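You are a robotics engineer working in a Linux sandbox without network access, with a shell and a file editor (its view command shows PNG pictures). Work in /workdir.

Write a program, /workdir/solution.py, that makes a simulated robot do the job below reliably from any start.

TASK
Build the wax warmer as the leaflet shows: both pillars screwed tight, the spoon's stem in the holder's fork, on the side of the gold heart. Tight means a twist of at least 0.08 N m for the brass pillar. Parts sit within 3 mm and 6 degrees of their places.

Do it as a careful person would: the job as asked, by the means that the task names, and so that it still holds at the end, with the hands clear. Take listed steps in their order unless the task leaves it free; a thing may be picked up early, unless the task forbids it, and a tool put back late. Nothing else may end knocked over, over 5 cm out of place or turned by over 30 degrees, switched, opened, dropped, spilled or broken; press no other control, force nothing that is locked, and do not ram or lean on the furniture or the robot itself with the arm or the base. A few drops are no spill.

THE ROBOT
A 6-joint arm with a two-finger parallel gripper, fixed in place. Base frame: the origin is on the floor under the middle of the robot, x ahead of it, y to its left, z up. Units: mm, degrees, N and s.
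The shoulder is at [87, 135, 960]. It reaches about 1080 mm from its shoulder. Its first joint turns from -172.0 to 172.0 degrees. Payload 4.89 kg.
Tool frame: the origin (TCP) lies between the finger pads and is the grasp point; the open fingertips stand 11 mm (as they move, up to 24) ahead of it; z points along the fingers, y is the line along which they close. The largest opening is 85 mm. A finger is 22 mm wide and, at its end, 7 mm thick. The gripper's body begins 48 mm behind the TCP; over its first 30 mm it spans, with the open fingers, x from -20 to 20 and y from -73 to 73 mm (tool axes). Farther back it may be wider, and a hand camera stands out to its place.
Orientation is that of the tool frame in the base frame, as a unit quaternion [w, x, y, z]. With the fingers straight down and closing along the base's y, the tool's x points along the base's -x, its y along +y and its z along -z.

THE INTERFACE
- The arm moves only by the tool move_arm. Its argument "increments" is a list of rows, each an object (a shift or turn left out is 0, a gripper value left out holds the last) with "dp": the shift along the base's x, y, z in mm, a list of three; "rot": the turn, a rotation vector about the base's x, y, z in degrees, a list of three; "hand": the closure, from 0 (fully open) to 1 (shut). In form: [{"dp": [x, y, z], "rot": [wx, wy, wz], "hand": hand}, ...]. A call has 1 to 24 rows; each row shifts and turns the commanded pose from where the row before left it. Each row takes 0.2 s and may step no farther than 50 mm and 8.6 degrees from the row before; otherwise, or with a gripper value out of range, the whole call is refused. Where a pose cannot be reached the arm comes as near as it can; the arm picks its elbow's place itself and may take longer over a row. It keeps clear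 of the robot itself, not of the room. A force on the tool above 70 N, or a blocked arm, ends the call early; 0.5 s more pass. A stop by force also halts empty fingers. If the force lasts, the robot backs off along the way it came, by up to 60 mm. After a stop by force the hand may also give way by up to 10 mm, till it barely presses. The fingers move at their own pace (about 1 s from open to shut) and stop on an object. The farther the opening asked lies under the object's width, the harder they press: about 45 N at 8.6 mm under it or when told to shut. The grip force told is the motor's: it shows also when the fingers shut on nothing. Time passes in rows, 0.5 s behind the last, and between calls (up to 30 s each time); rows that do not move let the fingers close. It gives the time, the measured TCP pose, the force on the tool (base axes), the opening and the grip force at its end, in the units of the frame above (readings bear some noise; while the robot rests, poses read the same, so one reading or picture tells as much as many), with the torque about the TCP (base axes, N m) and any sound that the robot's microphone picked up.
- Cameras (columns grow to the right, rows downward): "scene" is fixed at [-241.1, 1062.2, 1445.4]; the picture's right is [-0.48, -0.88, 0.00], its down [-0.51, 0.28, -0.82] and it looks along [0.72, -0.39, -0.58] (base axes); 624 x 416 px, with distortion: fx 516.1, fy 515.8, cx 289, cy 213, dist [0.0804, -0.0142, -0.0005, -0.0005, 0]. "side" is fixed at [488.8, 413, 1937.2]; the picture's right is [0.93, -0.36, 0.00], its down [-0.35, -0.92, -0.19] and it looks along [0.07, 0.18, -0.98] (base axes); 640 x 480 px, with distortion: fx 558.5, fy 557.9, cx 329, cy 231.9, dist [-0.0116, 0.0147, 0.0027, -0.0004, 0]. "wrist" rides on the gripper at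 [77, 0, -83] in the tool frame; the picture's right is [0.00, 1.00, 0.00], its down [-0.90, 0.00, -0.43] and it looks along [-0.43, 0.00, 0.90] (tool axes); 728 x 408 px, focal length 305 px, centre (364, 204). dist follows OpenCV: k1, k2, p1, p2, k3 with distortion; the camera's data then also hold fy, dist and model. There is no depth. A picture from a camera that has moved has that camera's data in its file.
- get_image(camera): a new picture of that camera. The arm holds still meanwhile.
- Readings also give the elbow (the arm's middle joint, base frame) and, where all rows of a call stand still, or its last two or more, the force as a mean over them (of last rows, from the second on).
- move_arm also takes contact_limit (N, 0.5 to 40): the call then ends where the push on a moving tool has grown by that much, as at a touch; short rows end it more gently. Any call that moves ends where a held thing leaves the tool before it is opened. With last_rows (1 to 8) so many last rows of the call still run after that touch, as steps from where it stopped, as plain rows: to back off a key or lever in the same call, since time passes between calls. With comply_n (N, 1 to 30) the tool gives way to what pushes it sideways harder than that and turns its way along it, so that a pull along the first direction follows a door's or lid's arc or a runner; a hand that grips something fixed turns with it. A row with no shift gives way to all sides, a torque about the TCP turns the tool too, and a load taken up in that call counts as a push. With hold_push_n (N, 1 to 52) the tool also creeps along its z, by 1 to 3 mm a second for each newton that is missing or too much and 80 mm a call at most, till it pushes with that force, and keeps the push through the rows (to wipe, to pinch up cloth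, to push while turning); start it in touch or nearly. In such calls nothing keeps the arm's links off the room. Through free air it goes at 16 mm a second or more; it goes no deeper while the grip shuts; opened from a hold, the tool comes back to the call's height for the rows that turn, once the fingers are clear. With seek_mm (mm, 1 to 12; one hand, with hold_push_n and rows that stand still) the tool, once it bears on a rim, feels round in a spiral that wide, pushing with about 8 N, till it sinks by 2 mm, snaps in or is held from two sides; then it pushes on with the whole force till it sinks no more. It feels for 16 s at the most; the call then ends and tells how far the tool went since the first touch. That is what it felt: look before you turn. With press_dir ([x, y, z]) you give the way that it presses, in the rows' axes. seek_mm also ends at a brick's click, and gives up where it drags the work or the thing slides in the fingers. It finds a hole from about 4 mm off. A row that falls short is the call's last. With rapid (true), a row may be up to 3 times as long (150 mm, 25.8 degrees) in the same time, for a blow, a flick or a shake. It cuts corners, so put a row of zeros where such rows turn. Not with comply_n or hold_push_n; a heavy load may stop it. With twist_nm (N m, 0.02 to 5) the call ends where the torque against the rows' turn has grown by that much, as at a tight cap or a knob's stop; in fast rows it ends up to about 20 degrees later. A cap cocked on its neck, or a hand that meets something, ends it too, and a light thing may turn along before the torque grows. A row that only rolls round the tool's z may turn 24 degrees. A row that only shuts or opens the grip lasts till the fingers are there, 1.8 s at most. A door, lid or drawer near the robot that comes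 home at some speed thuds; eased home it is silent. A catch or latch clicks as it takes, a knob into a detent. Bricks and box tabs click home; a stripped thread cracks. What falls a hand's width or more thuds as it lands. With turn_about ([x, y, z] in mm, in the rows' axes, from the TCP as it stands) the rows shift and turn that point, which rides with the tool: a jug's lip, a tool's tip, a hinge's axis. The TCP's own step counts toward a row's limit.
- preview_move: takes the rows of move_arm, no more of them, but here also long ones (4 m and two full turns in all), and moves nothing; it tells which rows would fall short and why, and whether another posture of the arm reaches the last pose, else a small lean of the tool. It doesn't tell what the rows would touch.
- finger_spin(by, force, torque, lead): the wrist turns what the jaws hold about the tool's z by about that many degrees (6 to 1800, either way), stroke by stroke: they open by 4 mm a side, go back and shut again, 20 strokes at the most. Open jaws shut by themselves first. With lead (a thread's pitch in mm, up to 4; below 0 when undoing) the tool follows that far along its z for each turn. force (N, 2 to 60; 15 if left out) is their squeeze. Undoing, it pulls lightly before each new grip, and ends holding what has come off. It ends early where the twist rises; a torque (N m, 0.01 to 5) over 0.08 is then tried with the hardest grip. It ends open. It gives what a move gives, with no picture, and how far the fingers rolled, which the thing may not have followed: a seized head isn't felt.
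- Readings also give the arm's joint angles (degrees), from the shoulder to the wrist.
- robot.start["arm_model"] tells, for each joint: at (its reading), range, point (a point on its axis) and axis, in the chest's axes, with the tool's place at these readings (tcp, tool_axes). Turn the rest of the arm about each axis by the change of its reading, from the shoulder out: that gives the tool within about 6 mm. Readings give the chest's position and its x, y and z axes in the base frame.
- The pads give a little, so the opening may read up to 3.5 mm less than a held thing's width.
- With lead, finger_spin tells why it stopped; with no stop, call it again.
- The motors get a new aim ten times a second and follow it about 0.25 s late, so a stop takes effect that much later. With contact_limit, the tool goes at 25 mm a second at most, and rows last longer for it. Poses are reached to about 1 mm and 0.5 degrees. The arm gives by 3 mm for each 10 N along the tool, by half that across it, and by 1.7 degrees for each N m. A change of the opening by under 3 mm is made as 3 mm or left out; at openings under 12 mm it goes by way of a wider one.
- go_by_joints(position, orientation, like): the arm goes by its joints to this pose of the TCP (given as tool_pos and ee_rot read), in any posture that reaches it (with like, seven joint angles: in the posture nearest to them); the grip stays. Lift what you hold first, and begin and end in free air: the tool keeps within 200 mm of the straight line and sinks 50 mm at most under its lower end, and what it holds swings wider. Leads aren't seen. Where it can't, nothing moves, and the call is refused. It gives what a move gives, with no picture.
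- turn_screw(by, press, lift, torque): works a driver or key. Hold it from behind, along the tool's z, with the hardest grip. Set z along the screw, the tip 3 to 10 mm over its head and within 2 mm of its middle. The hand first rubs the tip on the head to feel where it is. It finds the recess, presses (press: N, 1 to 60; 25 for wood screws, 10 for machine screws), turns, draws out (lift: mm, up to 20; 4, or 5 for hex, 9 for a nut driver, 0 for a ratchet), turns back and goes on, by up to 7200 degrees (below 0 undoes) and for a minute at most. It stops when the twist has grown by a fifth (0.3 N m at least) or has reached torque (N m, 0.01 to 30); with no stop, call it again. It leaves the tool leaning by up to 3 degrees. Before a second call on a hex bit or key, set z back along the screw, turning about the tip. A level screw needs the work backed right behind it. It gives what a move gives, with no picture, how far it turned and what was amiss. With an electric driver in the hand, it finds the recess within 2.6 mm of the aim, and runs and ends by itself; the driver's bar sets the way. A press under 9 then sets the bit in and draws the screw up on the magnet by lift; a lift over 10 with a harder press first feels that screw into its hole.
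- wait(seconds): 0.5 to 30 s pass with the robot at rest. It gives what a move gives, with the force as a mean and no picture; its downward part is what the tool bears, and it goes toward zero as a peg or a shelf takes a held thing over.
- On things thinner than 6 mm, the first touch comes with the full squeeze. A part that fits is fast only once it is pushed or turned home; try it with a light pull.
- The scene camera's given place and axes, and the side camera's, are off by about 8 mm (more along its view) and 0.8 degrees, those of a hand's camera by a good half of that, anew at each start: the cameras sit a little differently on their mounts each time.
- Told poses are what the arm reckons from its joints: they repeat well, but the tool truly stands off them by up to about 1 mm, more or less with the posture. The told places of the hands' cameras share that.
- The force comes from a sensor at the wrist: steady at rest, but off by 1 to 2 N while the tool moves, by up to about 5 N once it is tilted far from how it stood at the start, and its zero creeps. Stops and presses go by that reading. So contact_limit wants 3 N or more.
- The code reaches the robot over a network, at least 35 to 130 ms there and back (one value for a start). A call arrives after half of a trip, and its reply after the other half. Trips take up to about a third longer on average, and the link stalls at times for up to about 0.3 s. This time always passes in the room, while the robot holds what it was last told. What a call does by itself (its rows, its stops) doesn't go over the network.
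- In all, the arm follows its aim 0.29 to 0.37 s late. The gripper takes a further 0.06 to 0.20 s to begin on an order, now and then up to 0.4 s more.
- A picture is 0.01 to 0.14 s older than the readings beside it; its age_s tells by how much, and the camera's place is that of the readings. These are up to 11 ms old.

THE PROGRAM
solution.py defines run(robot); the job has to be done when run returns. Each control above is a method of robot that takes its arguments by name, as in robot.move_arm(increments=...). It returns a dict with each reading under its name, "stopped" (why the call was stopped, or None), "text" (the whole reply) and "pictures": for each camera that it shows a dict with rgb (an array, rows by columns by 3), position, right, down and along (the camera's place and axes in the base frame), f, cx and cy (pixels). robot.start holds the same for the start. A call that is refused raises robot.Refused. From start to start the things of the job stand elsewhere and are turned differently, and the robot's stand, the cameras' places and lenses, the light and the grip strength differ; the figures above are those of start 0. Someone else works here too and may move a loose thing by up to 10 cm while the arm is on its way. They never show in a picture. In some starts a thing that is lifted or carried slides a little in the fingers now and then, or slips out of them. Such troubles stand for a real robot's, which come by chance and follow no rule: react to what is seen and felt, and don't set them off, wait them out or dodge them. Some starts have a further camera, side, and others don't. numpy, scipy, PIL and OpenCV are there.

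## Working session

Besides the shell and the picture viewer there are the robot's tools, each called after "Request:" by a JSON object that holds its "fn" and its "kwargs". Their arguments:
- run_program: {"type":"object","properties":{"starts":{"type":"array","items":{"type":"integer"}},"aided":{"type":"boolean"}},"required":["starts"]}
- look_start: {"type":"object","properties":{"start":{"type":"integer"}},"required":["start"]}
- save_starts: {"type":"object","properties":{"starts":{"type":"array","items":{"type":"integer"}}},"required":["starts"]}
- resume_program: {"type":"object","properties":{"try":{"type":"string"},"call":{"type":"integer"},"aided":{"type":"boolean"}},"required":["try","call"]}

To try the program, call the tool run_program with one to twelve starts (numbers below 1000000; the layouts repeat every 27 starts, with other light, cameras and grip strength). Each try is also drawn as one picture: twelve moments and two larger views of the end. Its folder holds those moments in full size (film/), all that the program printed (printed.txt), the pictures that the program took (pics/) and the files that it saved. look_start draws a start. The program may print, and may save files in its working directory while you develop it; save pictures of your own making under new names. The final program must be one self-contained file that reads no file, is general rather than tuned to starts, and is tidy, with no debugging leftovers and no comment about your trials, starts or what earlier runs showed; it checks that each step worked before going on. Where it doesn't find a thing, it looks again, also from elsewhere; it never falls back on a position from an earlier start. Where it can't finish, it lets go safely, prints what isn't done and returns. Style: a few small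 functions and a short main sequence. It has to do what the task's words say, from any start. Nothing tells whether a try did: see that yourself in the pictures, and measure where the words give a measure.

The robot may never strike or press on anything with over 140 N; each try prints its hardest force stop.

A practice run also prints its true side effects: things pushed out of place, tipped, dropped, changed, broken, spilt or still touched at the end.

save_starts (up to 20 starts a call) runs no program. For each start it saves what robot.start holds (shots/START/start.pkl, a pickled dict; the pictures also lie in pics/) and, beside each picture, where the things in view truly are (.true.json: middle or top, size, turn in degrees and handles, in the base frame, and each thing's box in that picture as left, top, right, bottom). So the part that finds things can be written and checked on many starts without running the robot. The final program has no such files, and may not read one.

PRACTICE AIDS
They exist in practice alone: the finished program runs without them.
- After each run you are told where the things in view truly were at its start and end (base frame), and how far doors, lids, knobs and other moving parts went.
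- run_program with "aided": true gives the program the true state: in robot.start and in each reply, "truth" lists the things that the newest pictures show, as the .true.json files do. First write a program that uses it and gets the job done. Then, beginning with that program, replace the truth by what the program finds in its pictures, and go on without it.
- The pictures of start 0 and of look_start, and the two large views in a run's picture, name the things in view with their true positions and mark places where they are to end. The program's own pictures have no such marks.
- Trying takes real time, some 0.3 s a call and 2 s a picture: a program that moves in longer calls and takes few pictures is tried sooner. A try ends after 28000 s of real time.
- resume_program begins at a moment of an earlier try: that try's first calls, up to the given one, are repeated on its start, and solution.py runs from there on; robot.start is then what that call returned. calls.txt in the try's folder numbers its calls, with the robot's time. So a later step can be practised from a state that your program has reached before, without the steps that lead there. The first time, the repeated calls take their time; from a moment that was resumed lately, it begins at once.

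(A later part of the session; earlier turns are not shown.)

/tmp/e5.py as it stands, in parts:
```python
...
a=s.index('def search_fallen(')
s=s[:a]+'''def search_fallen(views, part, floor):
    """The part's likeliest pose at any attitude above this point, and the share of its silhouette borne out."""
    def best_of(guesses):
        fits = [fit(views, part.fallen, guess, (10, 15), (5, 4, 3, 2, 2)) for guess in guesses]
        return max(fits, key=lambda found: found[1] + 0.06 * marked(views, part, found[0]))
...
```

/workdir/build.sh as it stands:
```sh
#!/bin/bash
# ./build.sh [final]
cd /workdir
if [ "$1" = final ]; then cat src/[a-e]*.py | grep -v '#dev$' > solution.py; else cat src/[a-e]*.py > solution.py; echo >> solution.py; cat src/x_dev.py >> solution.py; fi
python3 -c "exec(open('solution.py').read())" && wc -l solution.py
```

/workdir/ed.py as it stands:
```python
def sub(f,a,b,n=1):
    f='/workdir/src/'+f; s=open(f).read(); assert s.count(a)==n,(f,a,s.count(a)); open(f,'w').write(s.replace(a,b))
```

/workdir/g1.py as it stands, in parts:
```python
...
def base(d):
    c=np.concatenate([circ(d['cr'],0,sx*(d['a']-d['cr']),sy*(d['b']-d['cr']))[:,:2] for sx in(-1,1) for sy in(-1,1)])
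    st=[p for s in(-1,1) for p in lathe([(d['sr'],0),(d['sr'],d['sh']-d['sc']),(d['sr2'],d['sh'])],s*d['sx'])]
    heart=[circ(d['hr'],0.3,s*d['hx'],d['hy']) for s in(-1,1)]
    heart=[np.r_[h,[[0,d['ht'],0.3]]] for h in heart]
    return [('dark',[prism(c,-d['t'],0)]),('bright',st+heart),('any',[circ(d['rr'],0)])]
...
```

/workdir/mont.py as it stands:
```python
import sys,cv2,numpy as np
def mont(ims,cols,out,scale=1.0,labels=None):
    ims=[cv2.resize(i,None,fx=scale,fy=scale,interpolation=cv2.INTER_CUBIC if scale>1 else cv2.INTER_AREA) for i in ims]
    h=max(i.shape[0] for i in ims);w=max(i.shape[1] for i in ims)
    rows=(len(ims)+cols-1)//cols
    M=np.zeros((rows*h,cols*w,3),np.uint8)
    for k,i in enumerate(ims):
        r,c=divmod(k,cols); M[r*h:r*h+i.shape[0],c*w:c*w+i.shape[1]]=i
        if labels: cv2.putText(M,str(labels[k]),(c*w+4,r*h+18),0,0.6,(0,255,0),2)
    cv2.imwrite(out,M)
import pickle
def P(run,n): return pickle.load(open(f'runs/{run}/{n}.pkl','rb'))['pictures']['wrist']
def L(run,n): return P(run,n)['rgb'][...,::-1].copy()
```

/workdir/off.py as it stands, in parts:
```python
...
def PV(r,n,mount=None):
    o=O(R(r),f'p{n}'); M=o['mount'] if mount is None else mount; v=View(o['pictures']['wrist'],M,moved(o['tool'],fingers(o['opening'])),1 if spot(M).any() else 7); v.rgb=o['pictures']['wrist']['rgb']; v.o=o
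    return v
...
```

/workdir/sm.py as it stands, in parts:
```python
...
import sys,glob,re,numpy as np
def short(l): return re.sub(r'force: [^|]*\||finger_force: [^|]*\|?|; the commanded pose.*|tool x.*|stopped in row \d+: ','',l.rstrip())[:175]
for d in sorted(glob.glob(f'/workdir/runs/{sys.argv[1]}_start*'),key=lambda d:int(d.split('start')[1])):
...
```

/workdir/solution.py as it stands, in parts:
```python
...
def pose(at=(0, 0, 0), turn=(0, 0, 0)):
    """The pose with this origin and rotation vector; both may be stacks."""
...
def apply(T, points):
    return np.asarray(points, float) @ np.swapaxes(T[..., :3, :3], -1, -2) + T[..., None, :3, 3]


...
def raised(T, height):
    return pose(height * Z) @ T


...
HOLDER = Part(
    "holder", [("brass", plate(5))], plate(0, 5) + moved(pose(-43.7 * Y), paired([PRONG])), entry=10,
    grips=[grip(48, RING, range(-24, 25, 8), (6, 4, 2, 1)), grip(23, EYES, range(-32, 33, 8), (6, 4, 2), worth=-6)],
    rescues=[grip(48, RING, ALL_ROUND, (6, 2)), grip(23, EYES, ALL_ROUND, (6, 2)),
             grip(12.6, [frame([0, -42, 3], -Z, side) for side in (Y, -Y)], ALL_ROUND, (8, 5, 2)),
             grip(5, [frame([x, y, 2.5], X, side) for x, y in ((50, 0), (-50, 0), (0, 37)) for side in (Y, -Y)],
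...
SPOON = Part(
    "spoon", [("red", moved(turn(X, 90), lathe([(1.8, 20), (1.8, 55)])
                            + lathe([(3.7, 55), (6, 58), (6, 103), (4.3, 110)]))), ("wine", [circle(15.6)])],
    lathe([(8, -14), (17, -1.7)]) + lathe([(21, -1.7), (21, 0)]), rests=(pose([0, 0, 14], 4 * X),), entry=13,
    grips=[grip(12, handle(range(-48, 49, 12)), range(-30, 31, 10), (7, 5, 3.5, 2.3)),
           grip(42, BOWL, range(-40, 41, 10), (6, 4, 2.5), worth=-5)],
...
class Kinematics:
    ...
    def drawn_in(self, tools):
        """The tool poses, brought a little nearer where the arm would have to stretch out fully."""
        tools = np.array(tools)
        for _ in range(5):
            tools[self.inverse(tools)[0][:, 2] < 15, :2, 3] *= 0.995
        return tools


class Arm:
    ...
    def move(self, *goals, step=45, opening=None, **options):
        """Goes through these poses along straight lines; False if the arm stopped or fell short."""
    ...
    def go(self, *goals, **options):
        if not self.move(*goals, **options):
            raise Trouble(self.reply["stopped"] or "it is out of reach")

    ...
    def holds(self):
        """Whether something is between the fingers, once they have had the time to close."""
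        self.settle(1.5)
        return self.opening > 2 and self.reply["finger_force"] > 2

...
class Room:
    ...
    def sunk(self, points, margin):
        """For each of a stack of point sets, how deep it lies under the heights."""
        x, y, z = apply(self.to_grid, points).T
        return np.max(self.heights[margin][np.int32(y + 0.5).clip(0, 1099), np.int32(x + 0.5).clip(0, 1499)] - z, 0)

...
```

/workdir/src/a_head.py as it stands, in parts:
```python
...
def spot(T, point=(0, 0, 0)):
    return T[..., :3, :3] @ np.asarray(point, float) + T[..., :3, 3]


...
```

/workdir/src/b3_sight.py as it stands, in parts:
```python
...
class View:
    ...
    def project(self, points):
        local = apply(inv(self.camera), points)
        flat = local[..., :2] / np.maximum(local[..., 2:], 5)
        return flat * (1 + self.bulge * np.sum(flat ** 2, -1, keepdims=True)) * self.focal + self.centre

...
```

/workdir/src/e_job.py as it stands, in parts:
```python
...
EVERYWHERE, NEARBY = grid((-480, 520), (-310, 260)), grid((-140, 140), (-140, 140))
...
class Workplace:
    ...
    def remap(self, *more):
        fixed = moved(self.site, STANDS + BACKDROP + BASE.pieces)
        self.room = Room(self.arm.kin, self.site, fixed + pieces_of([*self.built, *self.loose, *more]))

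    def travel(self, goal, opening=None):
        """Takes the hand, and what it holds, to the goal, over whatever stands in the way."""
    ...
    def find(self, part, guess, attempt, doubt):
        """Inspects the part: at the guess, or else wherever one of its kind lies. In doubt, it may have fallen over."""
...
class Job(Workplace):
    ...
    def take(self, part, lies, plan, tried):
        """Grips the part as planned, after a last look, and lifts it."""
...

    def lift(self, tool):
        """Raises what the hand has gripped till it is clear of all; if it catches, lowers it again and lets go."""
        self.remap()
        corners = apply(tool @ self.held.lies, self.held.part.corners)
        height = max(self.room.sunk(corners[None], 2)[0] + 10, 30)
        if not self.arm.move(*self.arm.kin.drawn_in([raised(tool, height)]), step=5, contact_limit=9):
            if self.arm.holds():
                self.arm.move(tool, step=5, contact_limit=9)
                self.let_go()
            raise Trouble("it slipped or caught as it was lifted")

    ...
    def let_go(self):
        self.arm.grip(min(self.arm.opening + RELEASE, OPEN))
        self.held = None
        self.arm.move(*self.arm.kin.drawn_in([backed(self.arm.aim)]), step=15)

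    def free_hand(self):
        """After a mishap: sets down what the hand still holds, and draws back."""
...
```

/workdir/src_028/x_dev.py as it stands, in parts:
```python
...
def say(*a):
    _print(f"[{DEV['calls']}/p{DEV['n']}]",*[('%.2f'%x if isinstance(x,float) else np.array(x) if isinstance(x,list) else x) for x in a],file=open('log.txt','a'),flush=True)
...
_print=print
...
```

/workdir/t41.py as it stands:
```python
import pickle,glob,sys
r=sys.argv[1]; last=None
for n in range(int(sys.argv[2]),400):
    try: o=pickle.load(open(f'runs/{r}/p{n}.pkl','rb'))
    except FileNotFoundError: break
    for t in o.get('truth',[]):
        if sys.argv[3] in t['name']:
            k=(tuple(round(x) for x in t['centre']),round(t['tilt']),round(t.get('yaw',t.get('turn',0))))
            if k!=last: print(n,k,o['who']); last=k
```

```bash
cd /workdir && python3 sm.py 030; for s in 7 16 1 24; do echo == $s; python3 t41.py 030_start$s 40 holder | tail -5 | cut -c1-40 | tr '\n' ';'; echo; awk '/\] spoon 0$/{f=1} f' runs/030_start$s/log.txt | grep -E 'inspect holder|!!' | cut -c1-130; done; ./build.sh final; awk 'length>120{print FILENAME": "FNR}' solution.py; python3 -m pyflakes solution.py 2>&1 | head
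```

```text
1 rounds 122113456 | min insp 0.65 rej [0.21, 0.2, 0.16, 0.2] | last look 0.47 | hand 0.50 | survey 0.66 | base 0.76 | seeks 3 staged 1 minplan 17
7 rounds 1231134 | min insp 0.67 rej [0.15, 0.28] | last look 0.56 | hand 0.64 | survey 0.66 | base 0.72 | seeks 0 staged 2 minplan 21
16 rounds 22213456 | min insp 0.65 rej [0.18, 0.18, 0.26, 0.22] | last look 0.38 | hand 0.43 | survey 0.60 | base 0.44 | seeks 6 staged 3 minplan -1
24 rounds 122212 | min insp 0.55 rej [0.25, 0.25] | last look 0.49 | hand 0.58 | survey 0.68 | base 0.75 | seeks 1 staged 0 minplan 23
== 7
108 ((702, 546, 859), 1, -46) ['line_up';109 ((702, 547, 836), 0, -45) ['look', ';113 ((701, 546, 838), 12, -45) ['look', ;117 ((702, 547, 836), 0, -45) ['look', ';130 ((702, 546, 836), 0, -45) ['look', ';
[442/p84] !! The spoon: dropped on purpose.
[502/p98]   inspect holder 0.28 e[ 1.3  0.7 -1.2] tilt 15/0 d[-0.2  0.7 53.8] r[14.9  3.7 -0.6] mark 1.00
[534/p106]   inspect holder 0.68 e[2.3 1.  0.8] tilt 12/12 d[ -3.3 -12.4  47.6] r[  1.4  11.5 -14.5] mark 1.00
[568/p111]   inspect holder 0.71 e[1.7 0.4 0.8] tilt 0/0 d[-0.1 -0.5 55.4] r[0.2 0.1 0.5] mark 1.00
[578/p112] !! The spoon: dropped on purpose.
[656/p127]   inspect holder 0.67 e[1.8 0.3 0.5] tilt 1/0 d[-0.1  0.1 55.2] r[0.7 0.1 0.1] mark 1.00
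[690/p132] !! The wax warmer is built.
== 16
144 ((560, 689, 862), 0, -45) ['line_up';145 ((564, 692, 840), 5, -45) ['look', ';149 ((561, 688, 861), 1, -45) ['line_up';150 ((559, 689, 863), 5, -46) ['line_up';151 ((560, 688, 836), 0, -45) ['look', ';
[444/p84] !! The spoon: dropped on purpose.
[471/p88] !! The spoon: stopped in row 6: the held thing left the tool; the commanded pose is now the measured one.
[547/p103]   inspect holder 0.65 e[1.2 0.8 0.2] tilt 11/10 d[  2.7 -11.   47.3] r[ 4.1 -9.9 13.1] mark 1.00
[579/p108]   inspect holder 0.66 e[1.7 1.7 0. ] tilt 2/0 d[-0.1 -0.5 54.1] r[ 1.6 -0.1 -0.6] mark 1.00
[589/p109] !! The spoon: dropped on purpose.
[617/p115]   inspect holder 0.67 e[ 1.9  1.2 -0.4] tilt 2/0 d[-0.2  0.  53.7] r[ 1.6 -0.1 -0.2] mark 1.00
[634/p118] !! The spoon: it has slid too far in the fingers.
[698/p132]   inspect holder 0.65 e[ 1.8  1.8 -1.7] tilt 4/5 d[ 0.2  4.9 56.7] r[-3.9 -0.2  0. ] mark 1.00
[734/p137]   inspect holder 0.68 e[ 1.7  1.6 -1.6] tilt 3/5 d[-0.1  4.4 56.5] r[-3.5  0.3  0.1] mark 1.00
[768/p142]   inspect holder 0.67 e[ 2.2  1.3 -0.9] tilt 6/6 d[-0.3  2.2 62.2] r[-1.9 -5.3 -3.5] mark 1.00
[804/p147]   inspect holder 0.69 e[ 1.8  1.7 -1.8] tilt 4/5 d[-0.1  4.5 56. ] r[-3.4 -0.9 -0.2] mark 1.00
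[842/p153]   inspect holder 0.65 e[1.8 1.2 0.3] tilt 1/0 d[ 0.3 -1.2 54.1] r[ 1.2 -0.2 -0.1] mark 1.00
[874/p158] !! The wax warmer is built.
== 1
72 ((711, 554, 828), 12, -59) ['look', ';88 ((702, 546, 861), 1, -45) ['line_up',;89 ((702, 546, 836), 0, -46) ['look', 'i;93 ((702, 547, 836), 0, -46) ['look', 'i;97 ((702, 547, 836), 0, -45) ['look', 'o;
[412/p80] !! The spoon: dropped on purpose.
[440/p86]   inspect holder 0.71 e[ 2.8  0.5 -1.5] tilt 12/12 d[ 3.2 11.2 45.2] r[  0.8 -12.1 -13.7] mark 1.00
[476/p91]   inspect holder 0.68 e[2.6 1.8 0.1] tilt 0/0 d[ 0.2 -0.1 54.8] r[ 0.2  0.1 -0.5] mark 1.00
[486/p92] !! The spoon: dropped on purpose.
[562/p107]   inspect holder 0.68 e[2.5 0.8 0.6] tilt 0/0 d[ 0.1  0.  55.3] r[ 0.4 -0.1 -0.3] mark 1.00
[575/p108] !! The spoon: stopped in row 5: the held thing left the tool; the commanded pose is now the measured one.
[635/p122]   inspect holder 0.66 e[2.6 1.1 0.2] tilt 4/0 d[ 0.4  0.2 54.8] r[-0.4 -3.7 -0.3] mark 1.00
[646/p123] !! The spoon: stopped in row 8: the held thing left the tool; the commanded pose is now the measured one.
[706/p137]   inspect holder 0.67 e[2.7 0.7 0.4] tilt 0/0 d[ 0.5  0.1 55.1] r[-0.2  0.1 -0.2] mark 1.00
[738/p142] !! The wax warmer is built.
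== 24
108 ((600, 658, 862), 2, 133) ['line_up';109 ((600, 656, 836), 0, 135) ['look', ';113 ((597, 654, 862), 1, -46) ['line_up';114 ((596, 653, 836), 0, -46) ['look', ';118 ((596, 653, 836), 0, -45) ['look', ';
[472/p92] !! The spoon: dropped on purpose.
[532/p106]   inspect holder 0.55 e[ 3.6  1.1 -0.8] tilt 12/12 d[ 3.5 11.7 45.5] r[-16.8   3.2 166. ] mark 0.19
[569/p111]   inspect holder 0.61 e[-0.6 -0.9  0.1] tilt 1/0 d[ 0.6  0.2 54.3] r[  -0.5   -0.9 -179.6] mark 0.77
[602/p116]   inspect holder 0.66 e[ 2.4  2.1 -0.2] tilt 1/0 d[-0.1  0.1 54. ] r[ 1.4 -0.2 -0.6] mark 1.00
[612/p117] !! The spoon: dropped on purpose.
[628/p120] !! The wax warmer is built.
1080 solution.py
python3.13: No module named pyflakes
```

```bash
cd /workdir && sed -n '/\[617\/p115\]/,/\[842\/p153\]/p' runs/030_start16/log.txt | sed -E 's/finger_force: [^|]*\|?//; s/tool x.*//' | cut -c1-190; python3 - <<'EOF'
from off import *
ims=[]
for n in (116,117,118,130,131,132,133,135):
    v=PV('030_start16',n); c=v.project(spot(v.o['base'],[0,0,55])[None])[0].astype(int)
    im=v.rgb[...,::-1]; x0=np.clip(c[0]-130,0,728-260); y0=np.clip(c[1]-130,0,408-260)
    ims.append(cv2.resize(im[y0:y0+260,x0:x0+260],None,fx=1.5,fy=1.5,interpolation=cv2.INTER_CUBIC))
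cv2.imwrite('v/a.png',np.vstack([np.hstack(ims[:4]),np.hstack(ims[4:])]))
EOF
```

```text
[617/p115]   inspect holder 0.67 e[ 1.9  1.2 -0.4] tilt 2/0 d[-0.2  0.  53.7] r[ 1.6 -0.1 -0.2] mark 1.00
[617/p115]   base now 0.62 d[-0.1  0.1 -0.1] r[-0.  0. -0.] e[0.1 0.4 0.8] tilt 0/0
[617/p115]   plan 30.09 tilt 1.96 10.00 open 23 grasp [ -0.   -65.    16.99] 
[621/p116]   last look 0.85 d[0.1 0.1 0.3] r[0.2 0.  0.1]
[624/p116]   gripped d[ 0.2 -0.   0.6] r[-0.1  0.1 -0.1] force: [-1.1, 1.0, 1.2] | opening: 12.4 | 
[630/p117]   in hand 0.56 d[ -0.6 -15.5 -44.5] r[-37.4   3.8  -0.6] prior e[ 4.2  3.5 12.9] tilt 0/36 fit e[-2.3 -2.5 -3.7] tilt 38/36
[630/p117]   base now 0.09 d[0.  0.1 0. ] r[-0. -0.  0.] e[ 0.2  0.4 -2.2] tilt 0/5
[634/p118]   in hand 0.43 d[  3.1 -34.9 -56.6] r[-58.7  10.1  -8.4] prior e[11.9 11.6  9.6] tilt 0/79 fit e[ 0.6 -0.3 -6.9] tilt 59/79
[634/p118]   base now 0.36 d[-0.  -0.2 -0.2] r[-0. -0.  0.] e[-0.   0.2 -2.4] tilt 0/5
[634/p118] !! The spoon: it has slid too far in the fingers.
[639/p118]   laid down 0 36 d[-0.1  0.2  5.2] r[ 0.3 -0.3 -0.5] force: [1.1, 0.1, -0.1] | opening: 11.6 |  stopped in row 21: CONTACT
[642/p118] spoon 5
[654/p121]   inspect spoon 0.22 e[ 5.7 10.6 -7.8] tilt 6/36 d[ 0.2  5.6 62.7] r[-6.2  0.4 -5.3] mark -0.01
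[654/p121]   fallen spoon 0.14 e[-10.1 -22.3  41.2] tilt 118/10 d[  16.8 -103.3   65.4] r[ -21.6 -150.   -91.5]
[674/p126]   base in survey 0.44
[674/p126]   survey spoon 0.86 e[-0.1  0.5  1.1] tilt 5/4
[686/p129]   inspect spoon 0.91 e[ 0.1 -0.1  1.4] tilt 4/4 d[   3.3 -138.7  -10. ] r[ 4.1 -1.2 -5.6] mark 1.00
[686/p129] holder 0
[698/p132]   inspect holder 0.65 e[ 1.8  1.8 -1.7] tilt 4/5 d[ 0.2  4.9 56.7] r[-3.9 -0.2  0. ] mark 1.00
[698/p132]   base now 0.58 d[0.2 0.  0.3] r[-0. -0. -0.] e[ 0.1  0.1 -2.2] tilt 0/5
[698/p132]   plan 30.42 tilt 5.77 8.00 open 59 grasp [ 1.49 -1.49 17.53] 
[704/p133]   last look 0.57 d[0.5 0.  0.4] r[-0.1 -0.1  0. ]
[707/p133]   gripped d[ 0.1 -0.6 -0.2] r[-0.  -0.1  0.3] force: [-2.5, -2.0, 0.7] | opening: 47.3 | 
[713/p134]   in hand 0.63 d[0.3 0.7 0.8] r[-1.6  0.8 -0.2] prior e[ 1.9  1.5 -0.2] tilt 0/1 fit e[2.7 1.8 0.6] tilt 2/1
[713/p134]   base now 0.40 d[ 0.1  0.3 -0. ] r[-0. -0. -0.] e[ 0.4  0.3 -2.2] tilt 0/5
[717/p134]   lowered d[-0.1  0.2 12.9] r[ 0.5  0.  -0. ] force: [1.1, 0.6, 1.6] | opening: 47.3 |  stopped in row 10: CONTACT
[718/p134]   pressed d[-0.   0.3 12.8] r[ 0.6 -0.1 -0. ] force: [0.1, -0.2, 6.7] | opening: 47.3 | 
[719/p134]   sought d[3.3 3.1 3.8] r[ 0.8  0.4 -0.6] force: [0.7, 1.0, 1.1] | opening: 47.3 |  the tool went since the first touch: [3.4, 3.0, -9.1] | stopped in row 8: it sank and bears aga
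[722/p134] holder 1
[734/p137]   inspect holder 0.68 e[ 1.7  1.6 -1.6] tilt 3/5 d[-0.1  4.4 56.5] r[-3.5  0.3  0.1] mark 1.00
[734/p137]   base now 0.57 d[ 0.2 -0.2  0.2] r[-0. -0.  0.] e[ 0.4  0.  -2. ] tilt 0/5
[734/p137]   plan 30.41 tilt 6.37 8.00 open 59 grasp [ 1.49 -1.49 17.53] 
[738/p138]   last look 0.70 d[-0.3  0.3  0.3] r[-0.  -0.1 -0.1]
[741/p138]   gripped d[ 1.   0.1 -0.1] r[-0.  -0.1  0.1] force: [-0.2, 0.5, 0.4] | opening: 47.3 | 
[747/p139]   in hand 0.52 d[-0.6  1.5  0.4] r[1.4 0.1 0.9] prior e[ 0.9  0.7 -0.3] tilt 0/1 fit e[1.4 2.  0. ] tilt 2/1
[747/p139]   base now 0.54 d[-0.2 -0.2 -0. ] r[-0.  0.  0.] e[ 0.1  0.  -2. ] tilt 0/5
[751/p139]   lowered d[-0.4  0.2 12.4] r[ 0.3  0.2 -0.2] force: [0.8, 1.4, 0.7] | opening: 47.3 |  stopped in row 10: CONTACT
[752/p139]   pressed d[-0.1  0.3 12.4] r[ 0.1  0.3 -0.1] force: [-1.0, -0.4, 6.9] | opening: 47.3 | 
[753/p139]   sought d[0.4 3.3 7.5] r[-2.8 -3.3 -2.9] force: [1.7, 0.4, 0.0] | opening: 47.3 |  the tool went since the first touch: [0.3, 3.2, -4.9] | stopped in row 8: it sank and bears aga
[756/p139] holder 2
[768/p142]   inspect holder 0.67 e[ 2.2  1.3 -0.9] tilt 6/6 d[-0.3  2.2 62.2] r[-1.9 -5.3 -3.5] mark 1.00
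[768/p142]   base now 0.54 d[0.3 0.5 0.2] r[-0. -0.  0.] e[ 0.6  0.2 -1.9] tilt 0/5
[768/p142]   plan 30.52 tilt 5.66 0.00 open 59 grasp [-0.    0.   17.67] 
[772/p143]   last look 0.72 d[-0.  -0.3  0.2] r[-0.1 -0.1 -0.3]
[775/p143]   gripped d[ 0.8 -0.4 -0.9] r[ 0.1 -0.  -0.2] force: [1.0, 0.2, 1.4] | opening: 47.3 | 
[781/p144]   in hand 0.62 d[-0.1 -0.8  0.1] r[-0.8 -0.6  0.8] prior e[2.6 1.5 0. ] tilt 0/0 fit e[2.  1.1 0.1] tilt 1/0
[781/p144]   base now 0.45 d[-0.1 -0.   0.1] r[0. 0. 0.] e[ 0.5  0.2 -1.8] tilt 0/5
[785/p144]   lowered d[ 0.4  0.1 12.3] r[-0.1 -0.  -0.1] force: [-0.2, 0.5, 1.6] | opening: 47.3 |  stopped in row 10: CONTACT
[786/p144]   pressed d[ 0.4  0.2 12.3] r[ 0.  -0.1 -0.1] force: [-1.2, -0.2, 6.4] | opening: 47.3 | 
[787/p144]   sought d[3.2 3.3 2.4] r[-1.  -0.1  1. ] force: [1.3, 1.0, 1.4] | opening: 47.3 |  the tool went since the first touch: [2.7, 3.1, -9.8] | stopped in row 8: it sank and bears aga
[790/p144] holder 3
[804/p147]   inspect holder 0.69 e[ 1.8  1.7 -1.8] tilt 4/5 d[-0.1  4.5 56. ] r[-3.4 -0.9 -0.2] mark 1.00
[804/p147]   base now 0.56 d[0.2 0.1 0.1] r[-0. -0.  0.] e[ 0.7  0.1 -1.7] tilt 0/5
[804/p147]   plan 30.39 tilt 6.89 8.00 open 59 grasp [-1.49 -1.49 17.53] 
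[808/p148]   last look 0.70 d[0.3 0.3 0.3] r[-0.2  0.2  0.1]
[811/p148]   gripped d[-0.7 -0.1 -0.1] r[-0.   0.  -0.2] force: [0.5, 0.5, 0.7] | opening: 47.3 | 
[817/p149]   in hand 0.57 d[-0.1 -0.4 -1. ] r[-4.4  4.2  0.6] prior e[ 2.5  2.2 -0.3] tilt 0/1 fit e[ 2.8  2.1 -1.4] tilt 6/1
[817/p149]   base now 0.60 d[-0.4 -0.2 -0.1] r[-0. -0.  0.] e[ 0.4  0.3 -1.8] tilt 0/5
[821/p150]   in hand 0.55 d[-0.1  0.3 -0. ] r[-0.2  0.2  0.4] prior e[ 3.1  1.3 -1.4] tilt 0/5 fit e[ 3.2  1.6 -1.5] tilt 0/5
[821/p150]   base now 0.57 d[ 0.   0.2 -0. ] r[-0. -0.  0.] e[ 0.5  0.4 -1.8] tilt 0/5
[825/p150]   lowered d[ 0.2  0.  14. ] r[ 0.  -0.1 -0. ] force: [1.0, 0.2, 2.7] | opening: 47.3 |  stopped in row 8: CONTACT
[826/p150]   pressed d[ 0.4  0.1 12. ] r[ 0.4 -0.1  0. ] force: [0.9, -0.3, 4.8] | opening: 47.3 | 
[827/p150]   sought d[ 0.4 -0.1 -2.9] r[-2.  -1.6  0.8] force: [1.1, 0.8, 2.6] | opening: 47.3 |  the tool went since the first touch: [0.0, -0.2, -15.0] | stopped in row 8: it sank and bear
[830/p150] holder 4
[842/p153]   inspect holder 0.65 e[1.8 1.2 0.3] tilt 1/0 d[ 0.3 -1.2 54.1] r[ 1.2 -0.2 -0.1] mark 1.00
```

View /workdir/v/a.png

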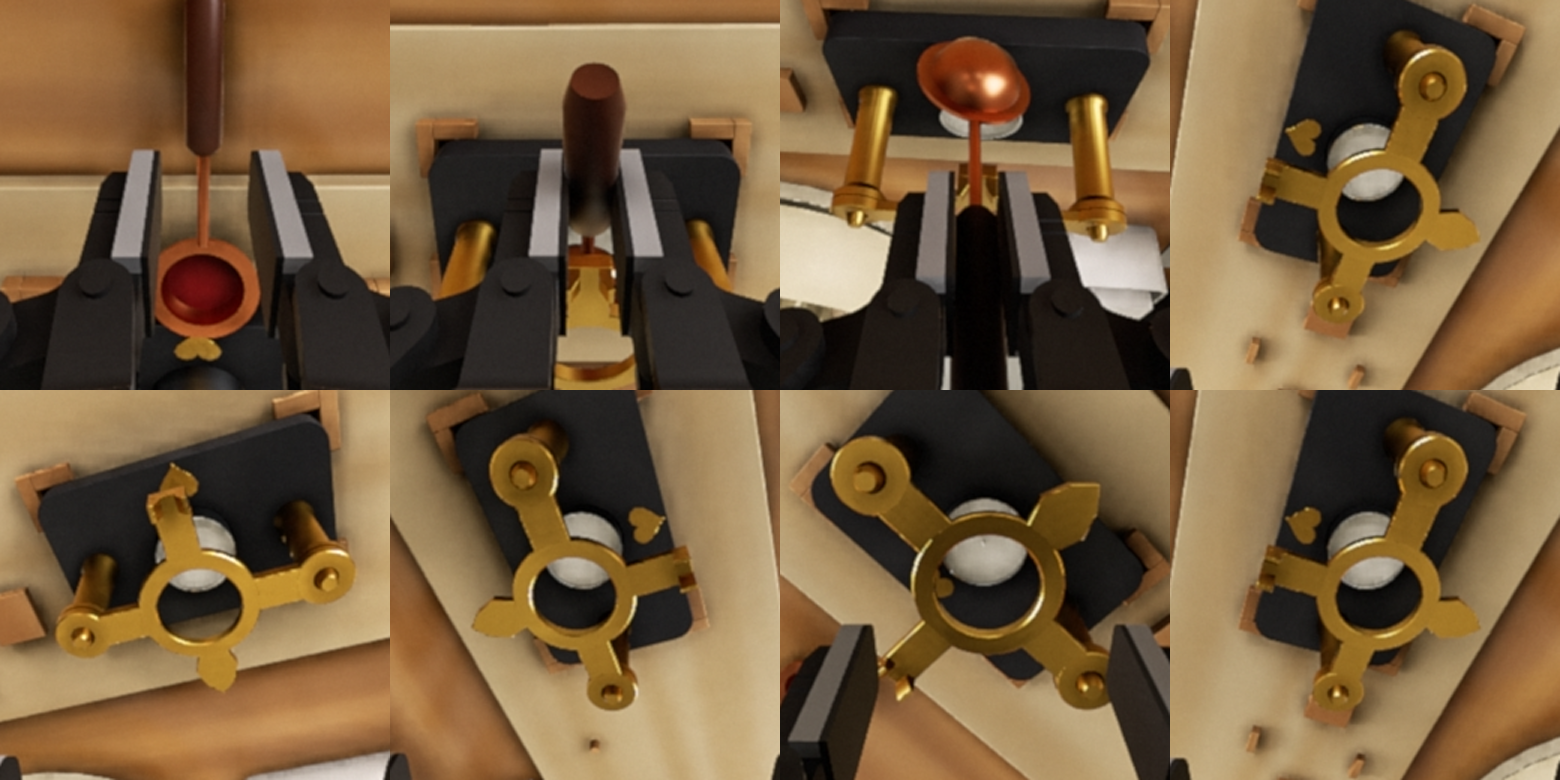

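```bash
cd /workdir && python3 - <<'EOF'
from ed import sub
sub('e_job.py','''    def lift(self, tool):
        """Raises what the hand has gripped till it is clear of all; if it catches, lowers it again and lets go."""
        self.remap()
        corners = apply(tool @ self.held.lies, self.held.part.corners)
        height = max(self.room.sunk(corners[None], 2)[0] + 10, 30)
        if not self.arm.move(*self.arm.kin.drawn_in([raised(tool, height)]), step=5, contact_limit=9):
            if self.arm.holds():
                self.arm.move(tool, step=5, contact_limit=9)
''','''    def way_out(self, corners):
        """The shortest level shift that takes these corners out from under the holder, if that is built."""
        below = self.base[2, 3] + 40
        low, shifts = corners[corners[:, 2] < below] * [1, 1, 0] + below * Z, NEARBY[::2, ::2].reshape(-1, 3)
        if HOLDER in self.missing or not len(low):
            return np.zeros(3)
        return min(shifts[self.room.sunk(low + shifts[:, None], 4) < 0], key=norm, default=np.zeros(3))

    def lift(self, tool):
        """Raises what the hand has gripped till it is clear of all; if it catches, lowers it again and lets go."""
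        self.remap()
        corners = apply(tool @ self.held.lies, self.held.part.corners)
        shift = self.way_out(corners)
        say('  way out', shift) if shift.any() else 0  #dev
        height = max(self.room.sunk(corners[None] + shift, 2)[0] + 10, 30)
        path = [raised(tool, 15), pose(shift + 15 * Z) @ tool] * int(shift.any()) + [pose(shift + height * Z) @ tool]
        if not self.arm.move(*self.arm.kin.drawn_in(path), step=5, contact_limit=9):
            if self.arm.holds():
                self.arm.move(tool, step=5, contact_limit=9)
''')
EOF
./build.sh && cat > under_test.txt <<'EOF'

_install=Job.install
def install(job,part,place,guess=None):
    if part is SPOON:
        try:
            found,lies=job.find(SPOON,None,0,False)
            rng=np.random.default_rng(int(job.site[0,3]))
            goal=job.site@pose([rng.uniform(-10,10),rng.uniform(-52,-36),17],rng.uniform(-15,15)*Z)
            back=goal@pose(-50*Y); job.remap()
            plan=job.room.plan(SPOON,lies,back,[]); job.take(SPOON,lies,plan,[])
            job.travel(raised(back@plan.grasp,70)); job.arm.go(back@plan.grasp,step=8)
            job.arm.move(goal@plan.grasp,step=4,contact_limit=4); job.arm.move(raised(job.arm.aim,-6),step=2,contact_limit=3); job.let_go()
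        except Trouble as t:
            print('setup',t); job.free_hand()
    _install(job,part,place,guess)
Job.install=install
def print(*a): say('!!',*a); 'built' in a[0] and _print(*a); 'Not done' in a[0] and _print(*a)
EOF
cat under_test.txt >> solution.py
```

```text
1168 solution.py
```

Request:
{"fn": "run_program", "kwargs": {"starts": [16,3,12], "aided": true}}

```text
start 16: the program ran to its end; ended at 1038 s after 621 calls; force stops 0; side effects: none; picture: runs/031_start16/film.png
truly, at the start (base frame, mm): tea light middle [611.0, 789.0, 764.0], turned 50.0 degrees; brass spoon holder middle [667.0, 524.0, 771.0], turned 98.0 degrees; copper melting spoon middle [791.0, 446.0, 757.0], turned -70.0 degrees; brass pillar middle [375.0, 829.0, 769.0], turned -6.0 degrees; brass pillar middle [427.0, 632.0, 760.0], turned -142.0 degrees
truly, at the end (base frame, mm): tea light middle [563.0, 690.0, 778.0], turned -32.0 degrees; brass spoon holder middle [561.0, 688.0, 836.0], turned -45.0 degrees; copper melting spoon middle [531.0, 658.0, 833.0], turned -45.0 degrees; brass pillar middle [527.0, 725.0, 808.0], turned -104.0 degrees; brass pillar middle [598.0, 654.0, 808.0], turned 174.0 degrees; iron warmer base middle [563.0, 690.0, 772.0], turned -45.0 degrees; wax warmer board middle [562.0, 690.0, 762.0], turned -45.0 degrees; glitter jar middle [828.0, 695.0, 806.0], turned -45.0 degrees; ink dauber middle [806.0, 780.0, 809.0], turned -45.0 degrees; memo block middle [734.0, 906.0, 780.0], turned -45.0 degrees; memo block middle [680.0, 961.0, 785.0], turned -45.0 degrees; note tray middle [707.0, 934.0, 777.0], turned -45.0 degrees; paint bottle middle [868.0, 842.0, 828.0], turned -45.0 degrees; paint bottle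 middle [913.0, 672.0, 828.0], turned -45.0 degrees; tool carousel turntable middle [891.0, 757.0, 800.0], turned to -0.0 degrees (shut 0.0, open 360.0)
truly, parts that move: desk middle drawer slides from 0 (shut) to 330 (open) mm: 0 at the start, 0 to 0 on the way, 0 at the end; tool carousel turntable turns from 0 (shut) to 360 (open) degrees: -0 at the start, -0 to -0 on the way, -0 at the end
The wax warmer is built.
calls 621 pics 120

start 3: the program ran to its end; ended at 928 s after 552 calls; force stops 0; side effects: none; picture: runs/031_start3/film.png
truly, at the start (base frame, mm): tea light middle [425.0, 722.0, 767.0], turned -135.0 degrees; brass spoon holder middle [656.0, 479.0, 773.0], turned -45.0 degrees; copper melting spoon middle [791.0, 369.0, 757.0], turned 117.0 degrees; brass pillar middle [350.0, 663.0, 769.0], turned -30.0 degrees; brass pillar middle [407.0, 669.0, 769.0], turned 77.0 degrees
truly, at the end (base frame, mm): tea light middle [527.0, 584.0, 778.0], turned -42.0 degrees; brass spoon holder middle [525.0, 582.0, 836.0], turned -45.0 degrees; copper melting spoon middle [496.0, 552.0, 833.0], turned -45.0 degrees; brass pillar middle [491.0, 619.0, 808.0], turned -142.0 degrees; brass pillar middle [562.0, 548.0, 808.0], turned -55.0 degrees; iron warmer base middle [527.0, 584.0, 772.0], turned -45.0 degrees; wax warmer board middle [527.0, 583.0, 762.0], turned -45.0 degrees; glitter jar middle [793.0, 588.0, 806.0], turned -45.0 degrees; ink dauber middle [771.0, 673.0, 809.0], turned -45.0 degrees; memo block middle [699.0, 800.0, 780.0], turned -45.0 degrees; memo block middle [645.0, 854.0, 785.0], turned -45.0 degrees; note tray middle [672.0, 827.0, 777.0], turned -45.0 degrees; paint bottle middle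 [833.0, 736.0, 828.0], turned -45.0 degrees; paint bottle middle [878.0, 566.0, 828.0], turned -45.0 degrees; tool carousel turntable middle [856.0, 651.0, 800.0], turned to -0.0 degrees (shut 0.0, open 360.0)
truly, parts that move: tool carousel turntable turns from 0 (shut) to 360 (open) degrees: -0 at the start, -0 to -0 on the way, -0 at the end; desk top left drawer slides from 0 (shut) to 330 (open) mm: 0 at the start, 0 to 0 on the way, 0 at the end
The wax warmer is built.
calls 552 pics 109

start 12: the program ran to its end; ended at 788 s after 472 calls; force stops 0; side effects: none; picture: runs/031_start12/film.png
truly, at the start (base frame, mm): tea light middle [281.0, 797.0, 767.0], turned 149.0 degrees; brass spoon holder middle [545.0, 435.0, 771.0], turned -163.0 degrees; copper melting spoon middle [674.0, 355.0, 762.0], turned 93.0 degrees; brass pillar middle [529.0, 727.0, 760.0], turned 27.0 degrees; brass pillar middle [341.0, 778.0, 769.0], turned 12.0 degrees
truly, at the end (base frame, mm): tea light middle [457.0, 584.0, 778.0], turned 63.0 degrees; brass spoon holder middle [455.0, 582.0, 836.0], turned -45.0 degrees; copper melting spoon middle [426.0, 553.0, 833.0], turned -45.0 degrees; brass pillar middle [492.0, 548.0, 808.0], turned 179.0 degrees; brass pillar middle [421.0, 619.0, 808.0], turned 179.0 degrees; iron warmer base middle [456.0, 583.0, 772.0], turned -45.0 degrees; wax warmer board middle [456.0, 583.0, 762.0], turned -45.0 degrees; glitter jar middle [723.0, 588.0, 806.0], turned -45.0 degrees; ink dauber middle [700.0, 673.0, 809.0], turned -45.0 degrees; memo block middle [629.0, 800.0, 780.0], turned -45.0 degrees; memo block middle [574.0, 854.0, 785.0], turned -45.0 degrees; note tray middle [601.0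, 827.0, 777.0], turned -45.0 degrees; paint bottle middle [762.0, 736.0, 828.0], turned -45.0 degrees; paint bottle middle [808.0, 566.0, 828.0], turned -45.0 degrees; tool carousel turntable middle [785.0, 651.0, 800.0], turned to -0.0 degrees (shut 0.0, open 360.0)
truly, parts that move: tool carousel turntable turns from 0 (shut) to 360 (open) degrees: -0 at the start, -0 to -0 on the way, -0 at the end
The wax warmer is built.
calls 472 pics 92
```

```bash
cd /workdir && python3 sm.py 031; for s in 16 3 12; do echo == $s; grep -E 'inspect spoon|fallen spoon|way out|!!|in hand|spoon [0-9]+$' runs/031_start$s/log.txt | awk '/inspect spoon/{f=1} f' | cut -c1-130; done; ./build.sh; cp -r src src_031
```

```text
3 rounds 122112 | min insp 0.75 rej [0.23] | last look 0.72 | hand 0.38 | survey 0.66 | base 0.72 | seeks 0 staged 0 minplan 20
12 rounds 12211 | min insp 0.73 rej [] | last look 0.63 | hand 0.66 | survey 0.72 | base 0.63 | seeks 1 staged 0 minplan 20
16 rounds 32311 | min insp 0.66 rej [0.2, 0.12] | last look 0.03 | hand 0.69 | survey 0.60 | base 0.63 | seeks 2 staged 1 minplan 11
== 16
[535/p106]   inspect spoon 0.87 e[0.4 0.4 1.8] tilt 4/4 d[352.4  28.6 -10.2] r[  4.   -1.3 -25.3] mark 1.00
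[555/p107] spoon 0
[587/p115]   inspect spoon 0.85 e[0.8 0.4 2. ] tilt 18/18 d[ -4.  -41.1  15. ] r[17.7  1.1  8.4] mark 1.00
[594/p116]   way out [-20.  20.   0.]
[600/p117]   in hand 0.69 d[ 0.4 -0.2  1.1] r[ 2.   0.5 -0.1] prior e[0.4 0.8 1.6] tilt 0/2 fit e[0.5 0.6 1.2] tilt 2/2
[607/p117] spoon 1
[619/p120]   inspect spoon 0.88 e[ 0.3 -0.5  2.6] tilt 1/0 d[ 0.2 -0.7 62.5] r[-1.  -0.8  0.1] mark 1.00
[619/p120] !! The wax warmer is built.
== 3
[384/p78]   inspect spoon 0.93 e[0.2 1.7 1.2] tilt 4/4 d[324.8  -6.2 -10.3] r[  0.9   5.9 162.3] mark 1.00
[406/p79] spoon 0
[438/p87]   inspect spoon 0.92 e[0.4 0.9 2.1] tilt 9/9 d[  0.3 -65.2  -0.8] r[  9.   -1.6 -15.2] mark 1.00
[445/p88]   way out [-4. -8.  0.]
[451/p89]   in hand 0.48 d[ -0.6 -22.9 -55.2] r[-49.2  26.  -12.3] prior e[10.1 12.2 31.6] tilt 0/59 fit e[ 1.5  7.3 12.3] tilt 56
[455/p90]   in hand 0.38 d[-0.9 -0.   0.2] r[ 0.3 -0.   1.1] prior e[11.8 13.1 30. ] tilt 0/59 fit e[11.7 13.2 30. ] tilt 0/59
[462/p90] spoon 1
[474/p93]   inspect spoon 0.23 e[14.7  8.7 -3.2] tilt 6/59 d[ 0.9 -1.1 58.6] r[4.9 4.  6. ] mark 0.43
[506/p101]   inspect spoon 0.94 e[-0.2  1.1  2.5] tilt 9/9 d[ 33.9 -74.5  -0.5] r[  8.5  -4.2 -44.5] mark 1.00
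[531/p106]   in hand 0.80 d[ 0.2 -0.9  0.6] r[ 0.9 -1.6 -0.3] prior e[-0.2  1.9  0.7] tilt 0/1 fit e[-0.8  1.3  0.6] tilt 2/1
[538/p106] spoon 2
[550/p109]   inspect spoon 0.88 e[0.1 1.6 1.7] tilt 0/0 d[ 0.   0.6 62.3] r[-0.1 -0.3  0.3] mark 1.00
[550/p109] !! The wax warmer is built.
== 12
[384/p78]   inspect spoon 0.93 e[-0.2 -0.3  1.6] tilt 9/9 d[286.  -39.9  -1.2] r[  1.6  11.8 137.8] mark 1.00
[406/p79] spoon 0
[438/p87]   inspect spoon 0.91 e[-0.7  0.   0.7] tilt 16/17 d[ -0.2 -50.1  12.3] r[ 16.4   0.8 -10.2] mark 1.00
[445/p88]   way out [-16. -16.   0.]
[451/p89]   in hand 0.66 d[ 0.1 -1.1 -0.3] r[ 0.7  0.6 -0. ] prior e[ 0.2 -0.4  1.6] tilt 0/1 fit e[-0.5 -1.2  0.7] tilt 1/1
[458/p89] spoon 1
[470/p92]   inspect spoon 0.89 e[-0.6 -0.7  0.8] tilt 0/0 d[-0.3  1.1 62. ] r[-0.2 -0.2 -0. ] mark 1.00
[470/p92] !! The wax warmer is built.
1168 solution.py
```

```bash
cd /workdir && ./build.sh final && awk 'length>120{print FILENAME": "FNR}' solution.py; python3 - <<'EOF'
import ast,re
s=open('solution.py').read(); t=ast.parse(s)
names=set()
for n in ast.walk(t):
    if isinstance(n,(ast.FunctionDef,ast.ClassDef)): names.add(n.name)
    elif isinstance(n,ast.alias): names.add((n.asname or n.name).split('.')[0])
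    elif isinstance(n,ast.Name) and isinstance(n.ctx,ast.Store): names.add(n.id)
    elif isinstance(n,ast.Attribute) and isinstance(n.ctx,ast.Store): names.add(n.attr)
print('used once:',[n for n in names if len(re.findall(r'\b'+n+r'\b',s))<2])
for f in ast.walk(t):
    if isinstance(f,ast.FunctionDef):
        st={n.id for n in ast.walk(f) if isinstance(n,ast.Name) and isinstance(n.ctx,ast.Store)}|{a.arg for a in f.args.args}
        ld={n.id for n in ast.walk(f) if isinstance(n,ast.Name) and isinstance(n.ctx,ast.Load)}
        if st-ld-{'_','self'}: print(f.name,st-ld)
EOF
grep -nE 'say\(|truth|open\(|pickle|dev|spy|meddle' solution.py; grep -n -B3 '^# -----' solution.py | grep -c '^[0-9]*-$'; sed -n '/def install/,$p' solution.py
```

```text
1090 solution.py
used once: ['__post_init__']
sightings {'score'}
15
    def install(self, part, place, guess=None):
        """Works on the part till the pictures show it in its place, and a pillar is tight."""
        tried, tight, mishap = [], part is not PILLAR, False
        for attempt in range(ATTEMPTS):
            try:
                found, lies = self.find(part, guess, attempt, mishap or attempt > 1)
                perched = lies[2, 3] > self.base[2, 3] + 30
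                if found is SPOON and attempt > 0 and not perched:
                    self.recheck(Thing(part, lies))
                guess = goal = self.base @ pose(place)
                start = raised(goal, THREAD * (part is PILLAR))
                if found is part and tight and all(apart(part, lies, goal) < [2.5, 4.5]):
                    self.built.append(Thing(part, goal))
                    self.missing.remove(part)
                    return self.remap()
                if found is not part or part is SPOON and attempt > 1 and perched:
                    guess = self.rescue(part.fallen, lies, tried)
                elif part is PILLAR and all(apart(part, lies, start) < [9, 12]):
                    self.tighten(start)
                    tight = True
                else:
                    tight = part is not PILLAR
                    guess = self.bring(part, lies, start, tried)
            except (Trouble, self.robot.Refused) as trouble:
                print(f"The {part.name}: {trouble}.")
                mishap = True
                with suppress(Trouble, self.robot.Refused):
                    self.free_hand()
        raise Stuck(f"the {part.name} will not go into its place")


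STEPS = [(LIGHT, [0, 0, -5]), (PILLAR, [50, 0, 0]), (PILLAR, [-50, 0, 0]), (HOLDER, [0, 0, 55]), (SPOON, [0, 0, 61.7])]


def run(robot):
    job = Job(robot, [part for part, _ in STEPS])
    try:
        job.find_base()
        for part, place in STEPS:
            job.install(part, place)
        print("The wax warmer is built.")
    except (Stuck, Trouble, robot.Refused) as trouble:
        print(f"Not done: {', '.join(part.name for part in job.missing)} ({trouble}).")
    with suppress(Trouble, robot.Refused):
        job.travel(raised(job.arm.aim, 80))
```

```bash
cd /workdir && cp solution.py final_032.py
```

```text
(no output)
```

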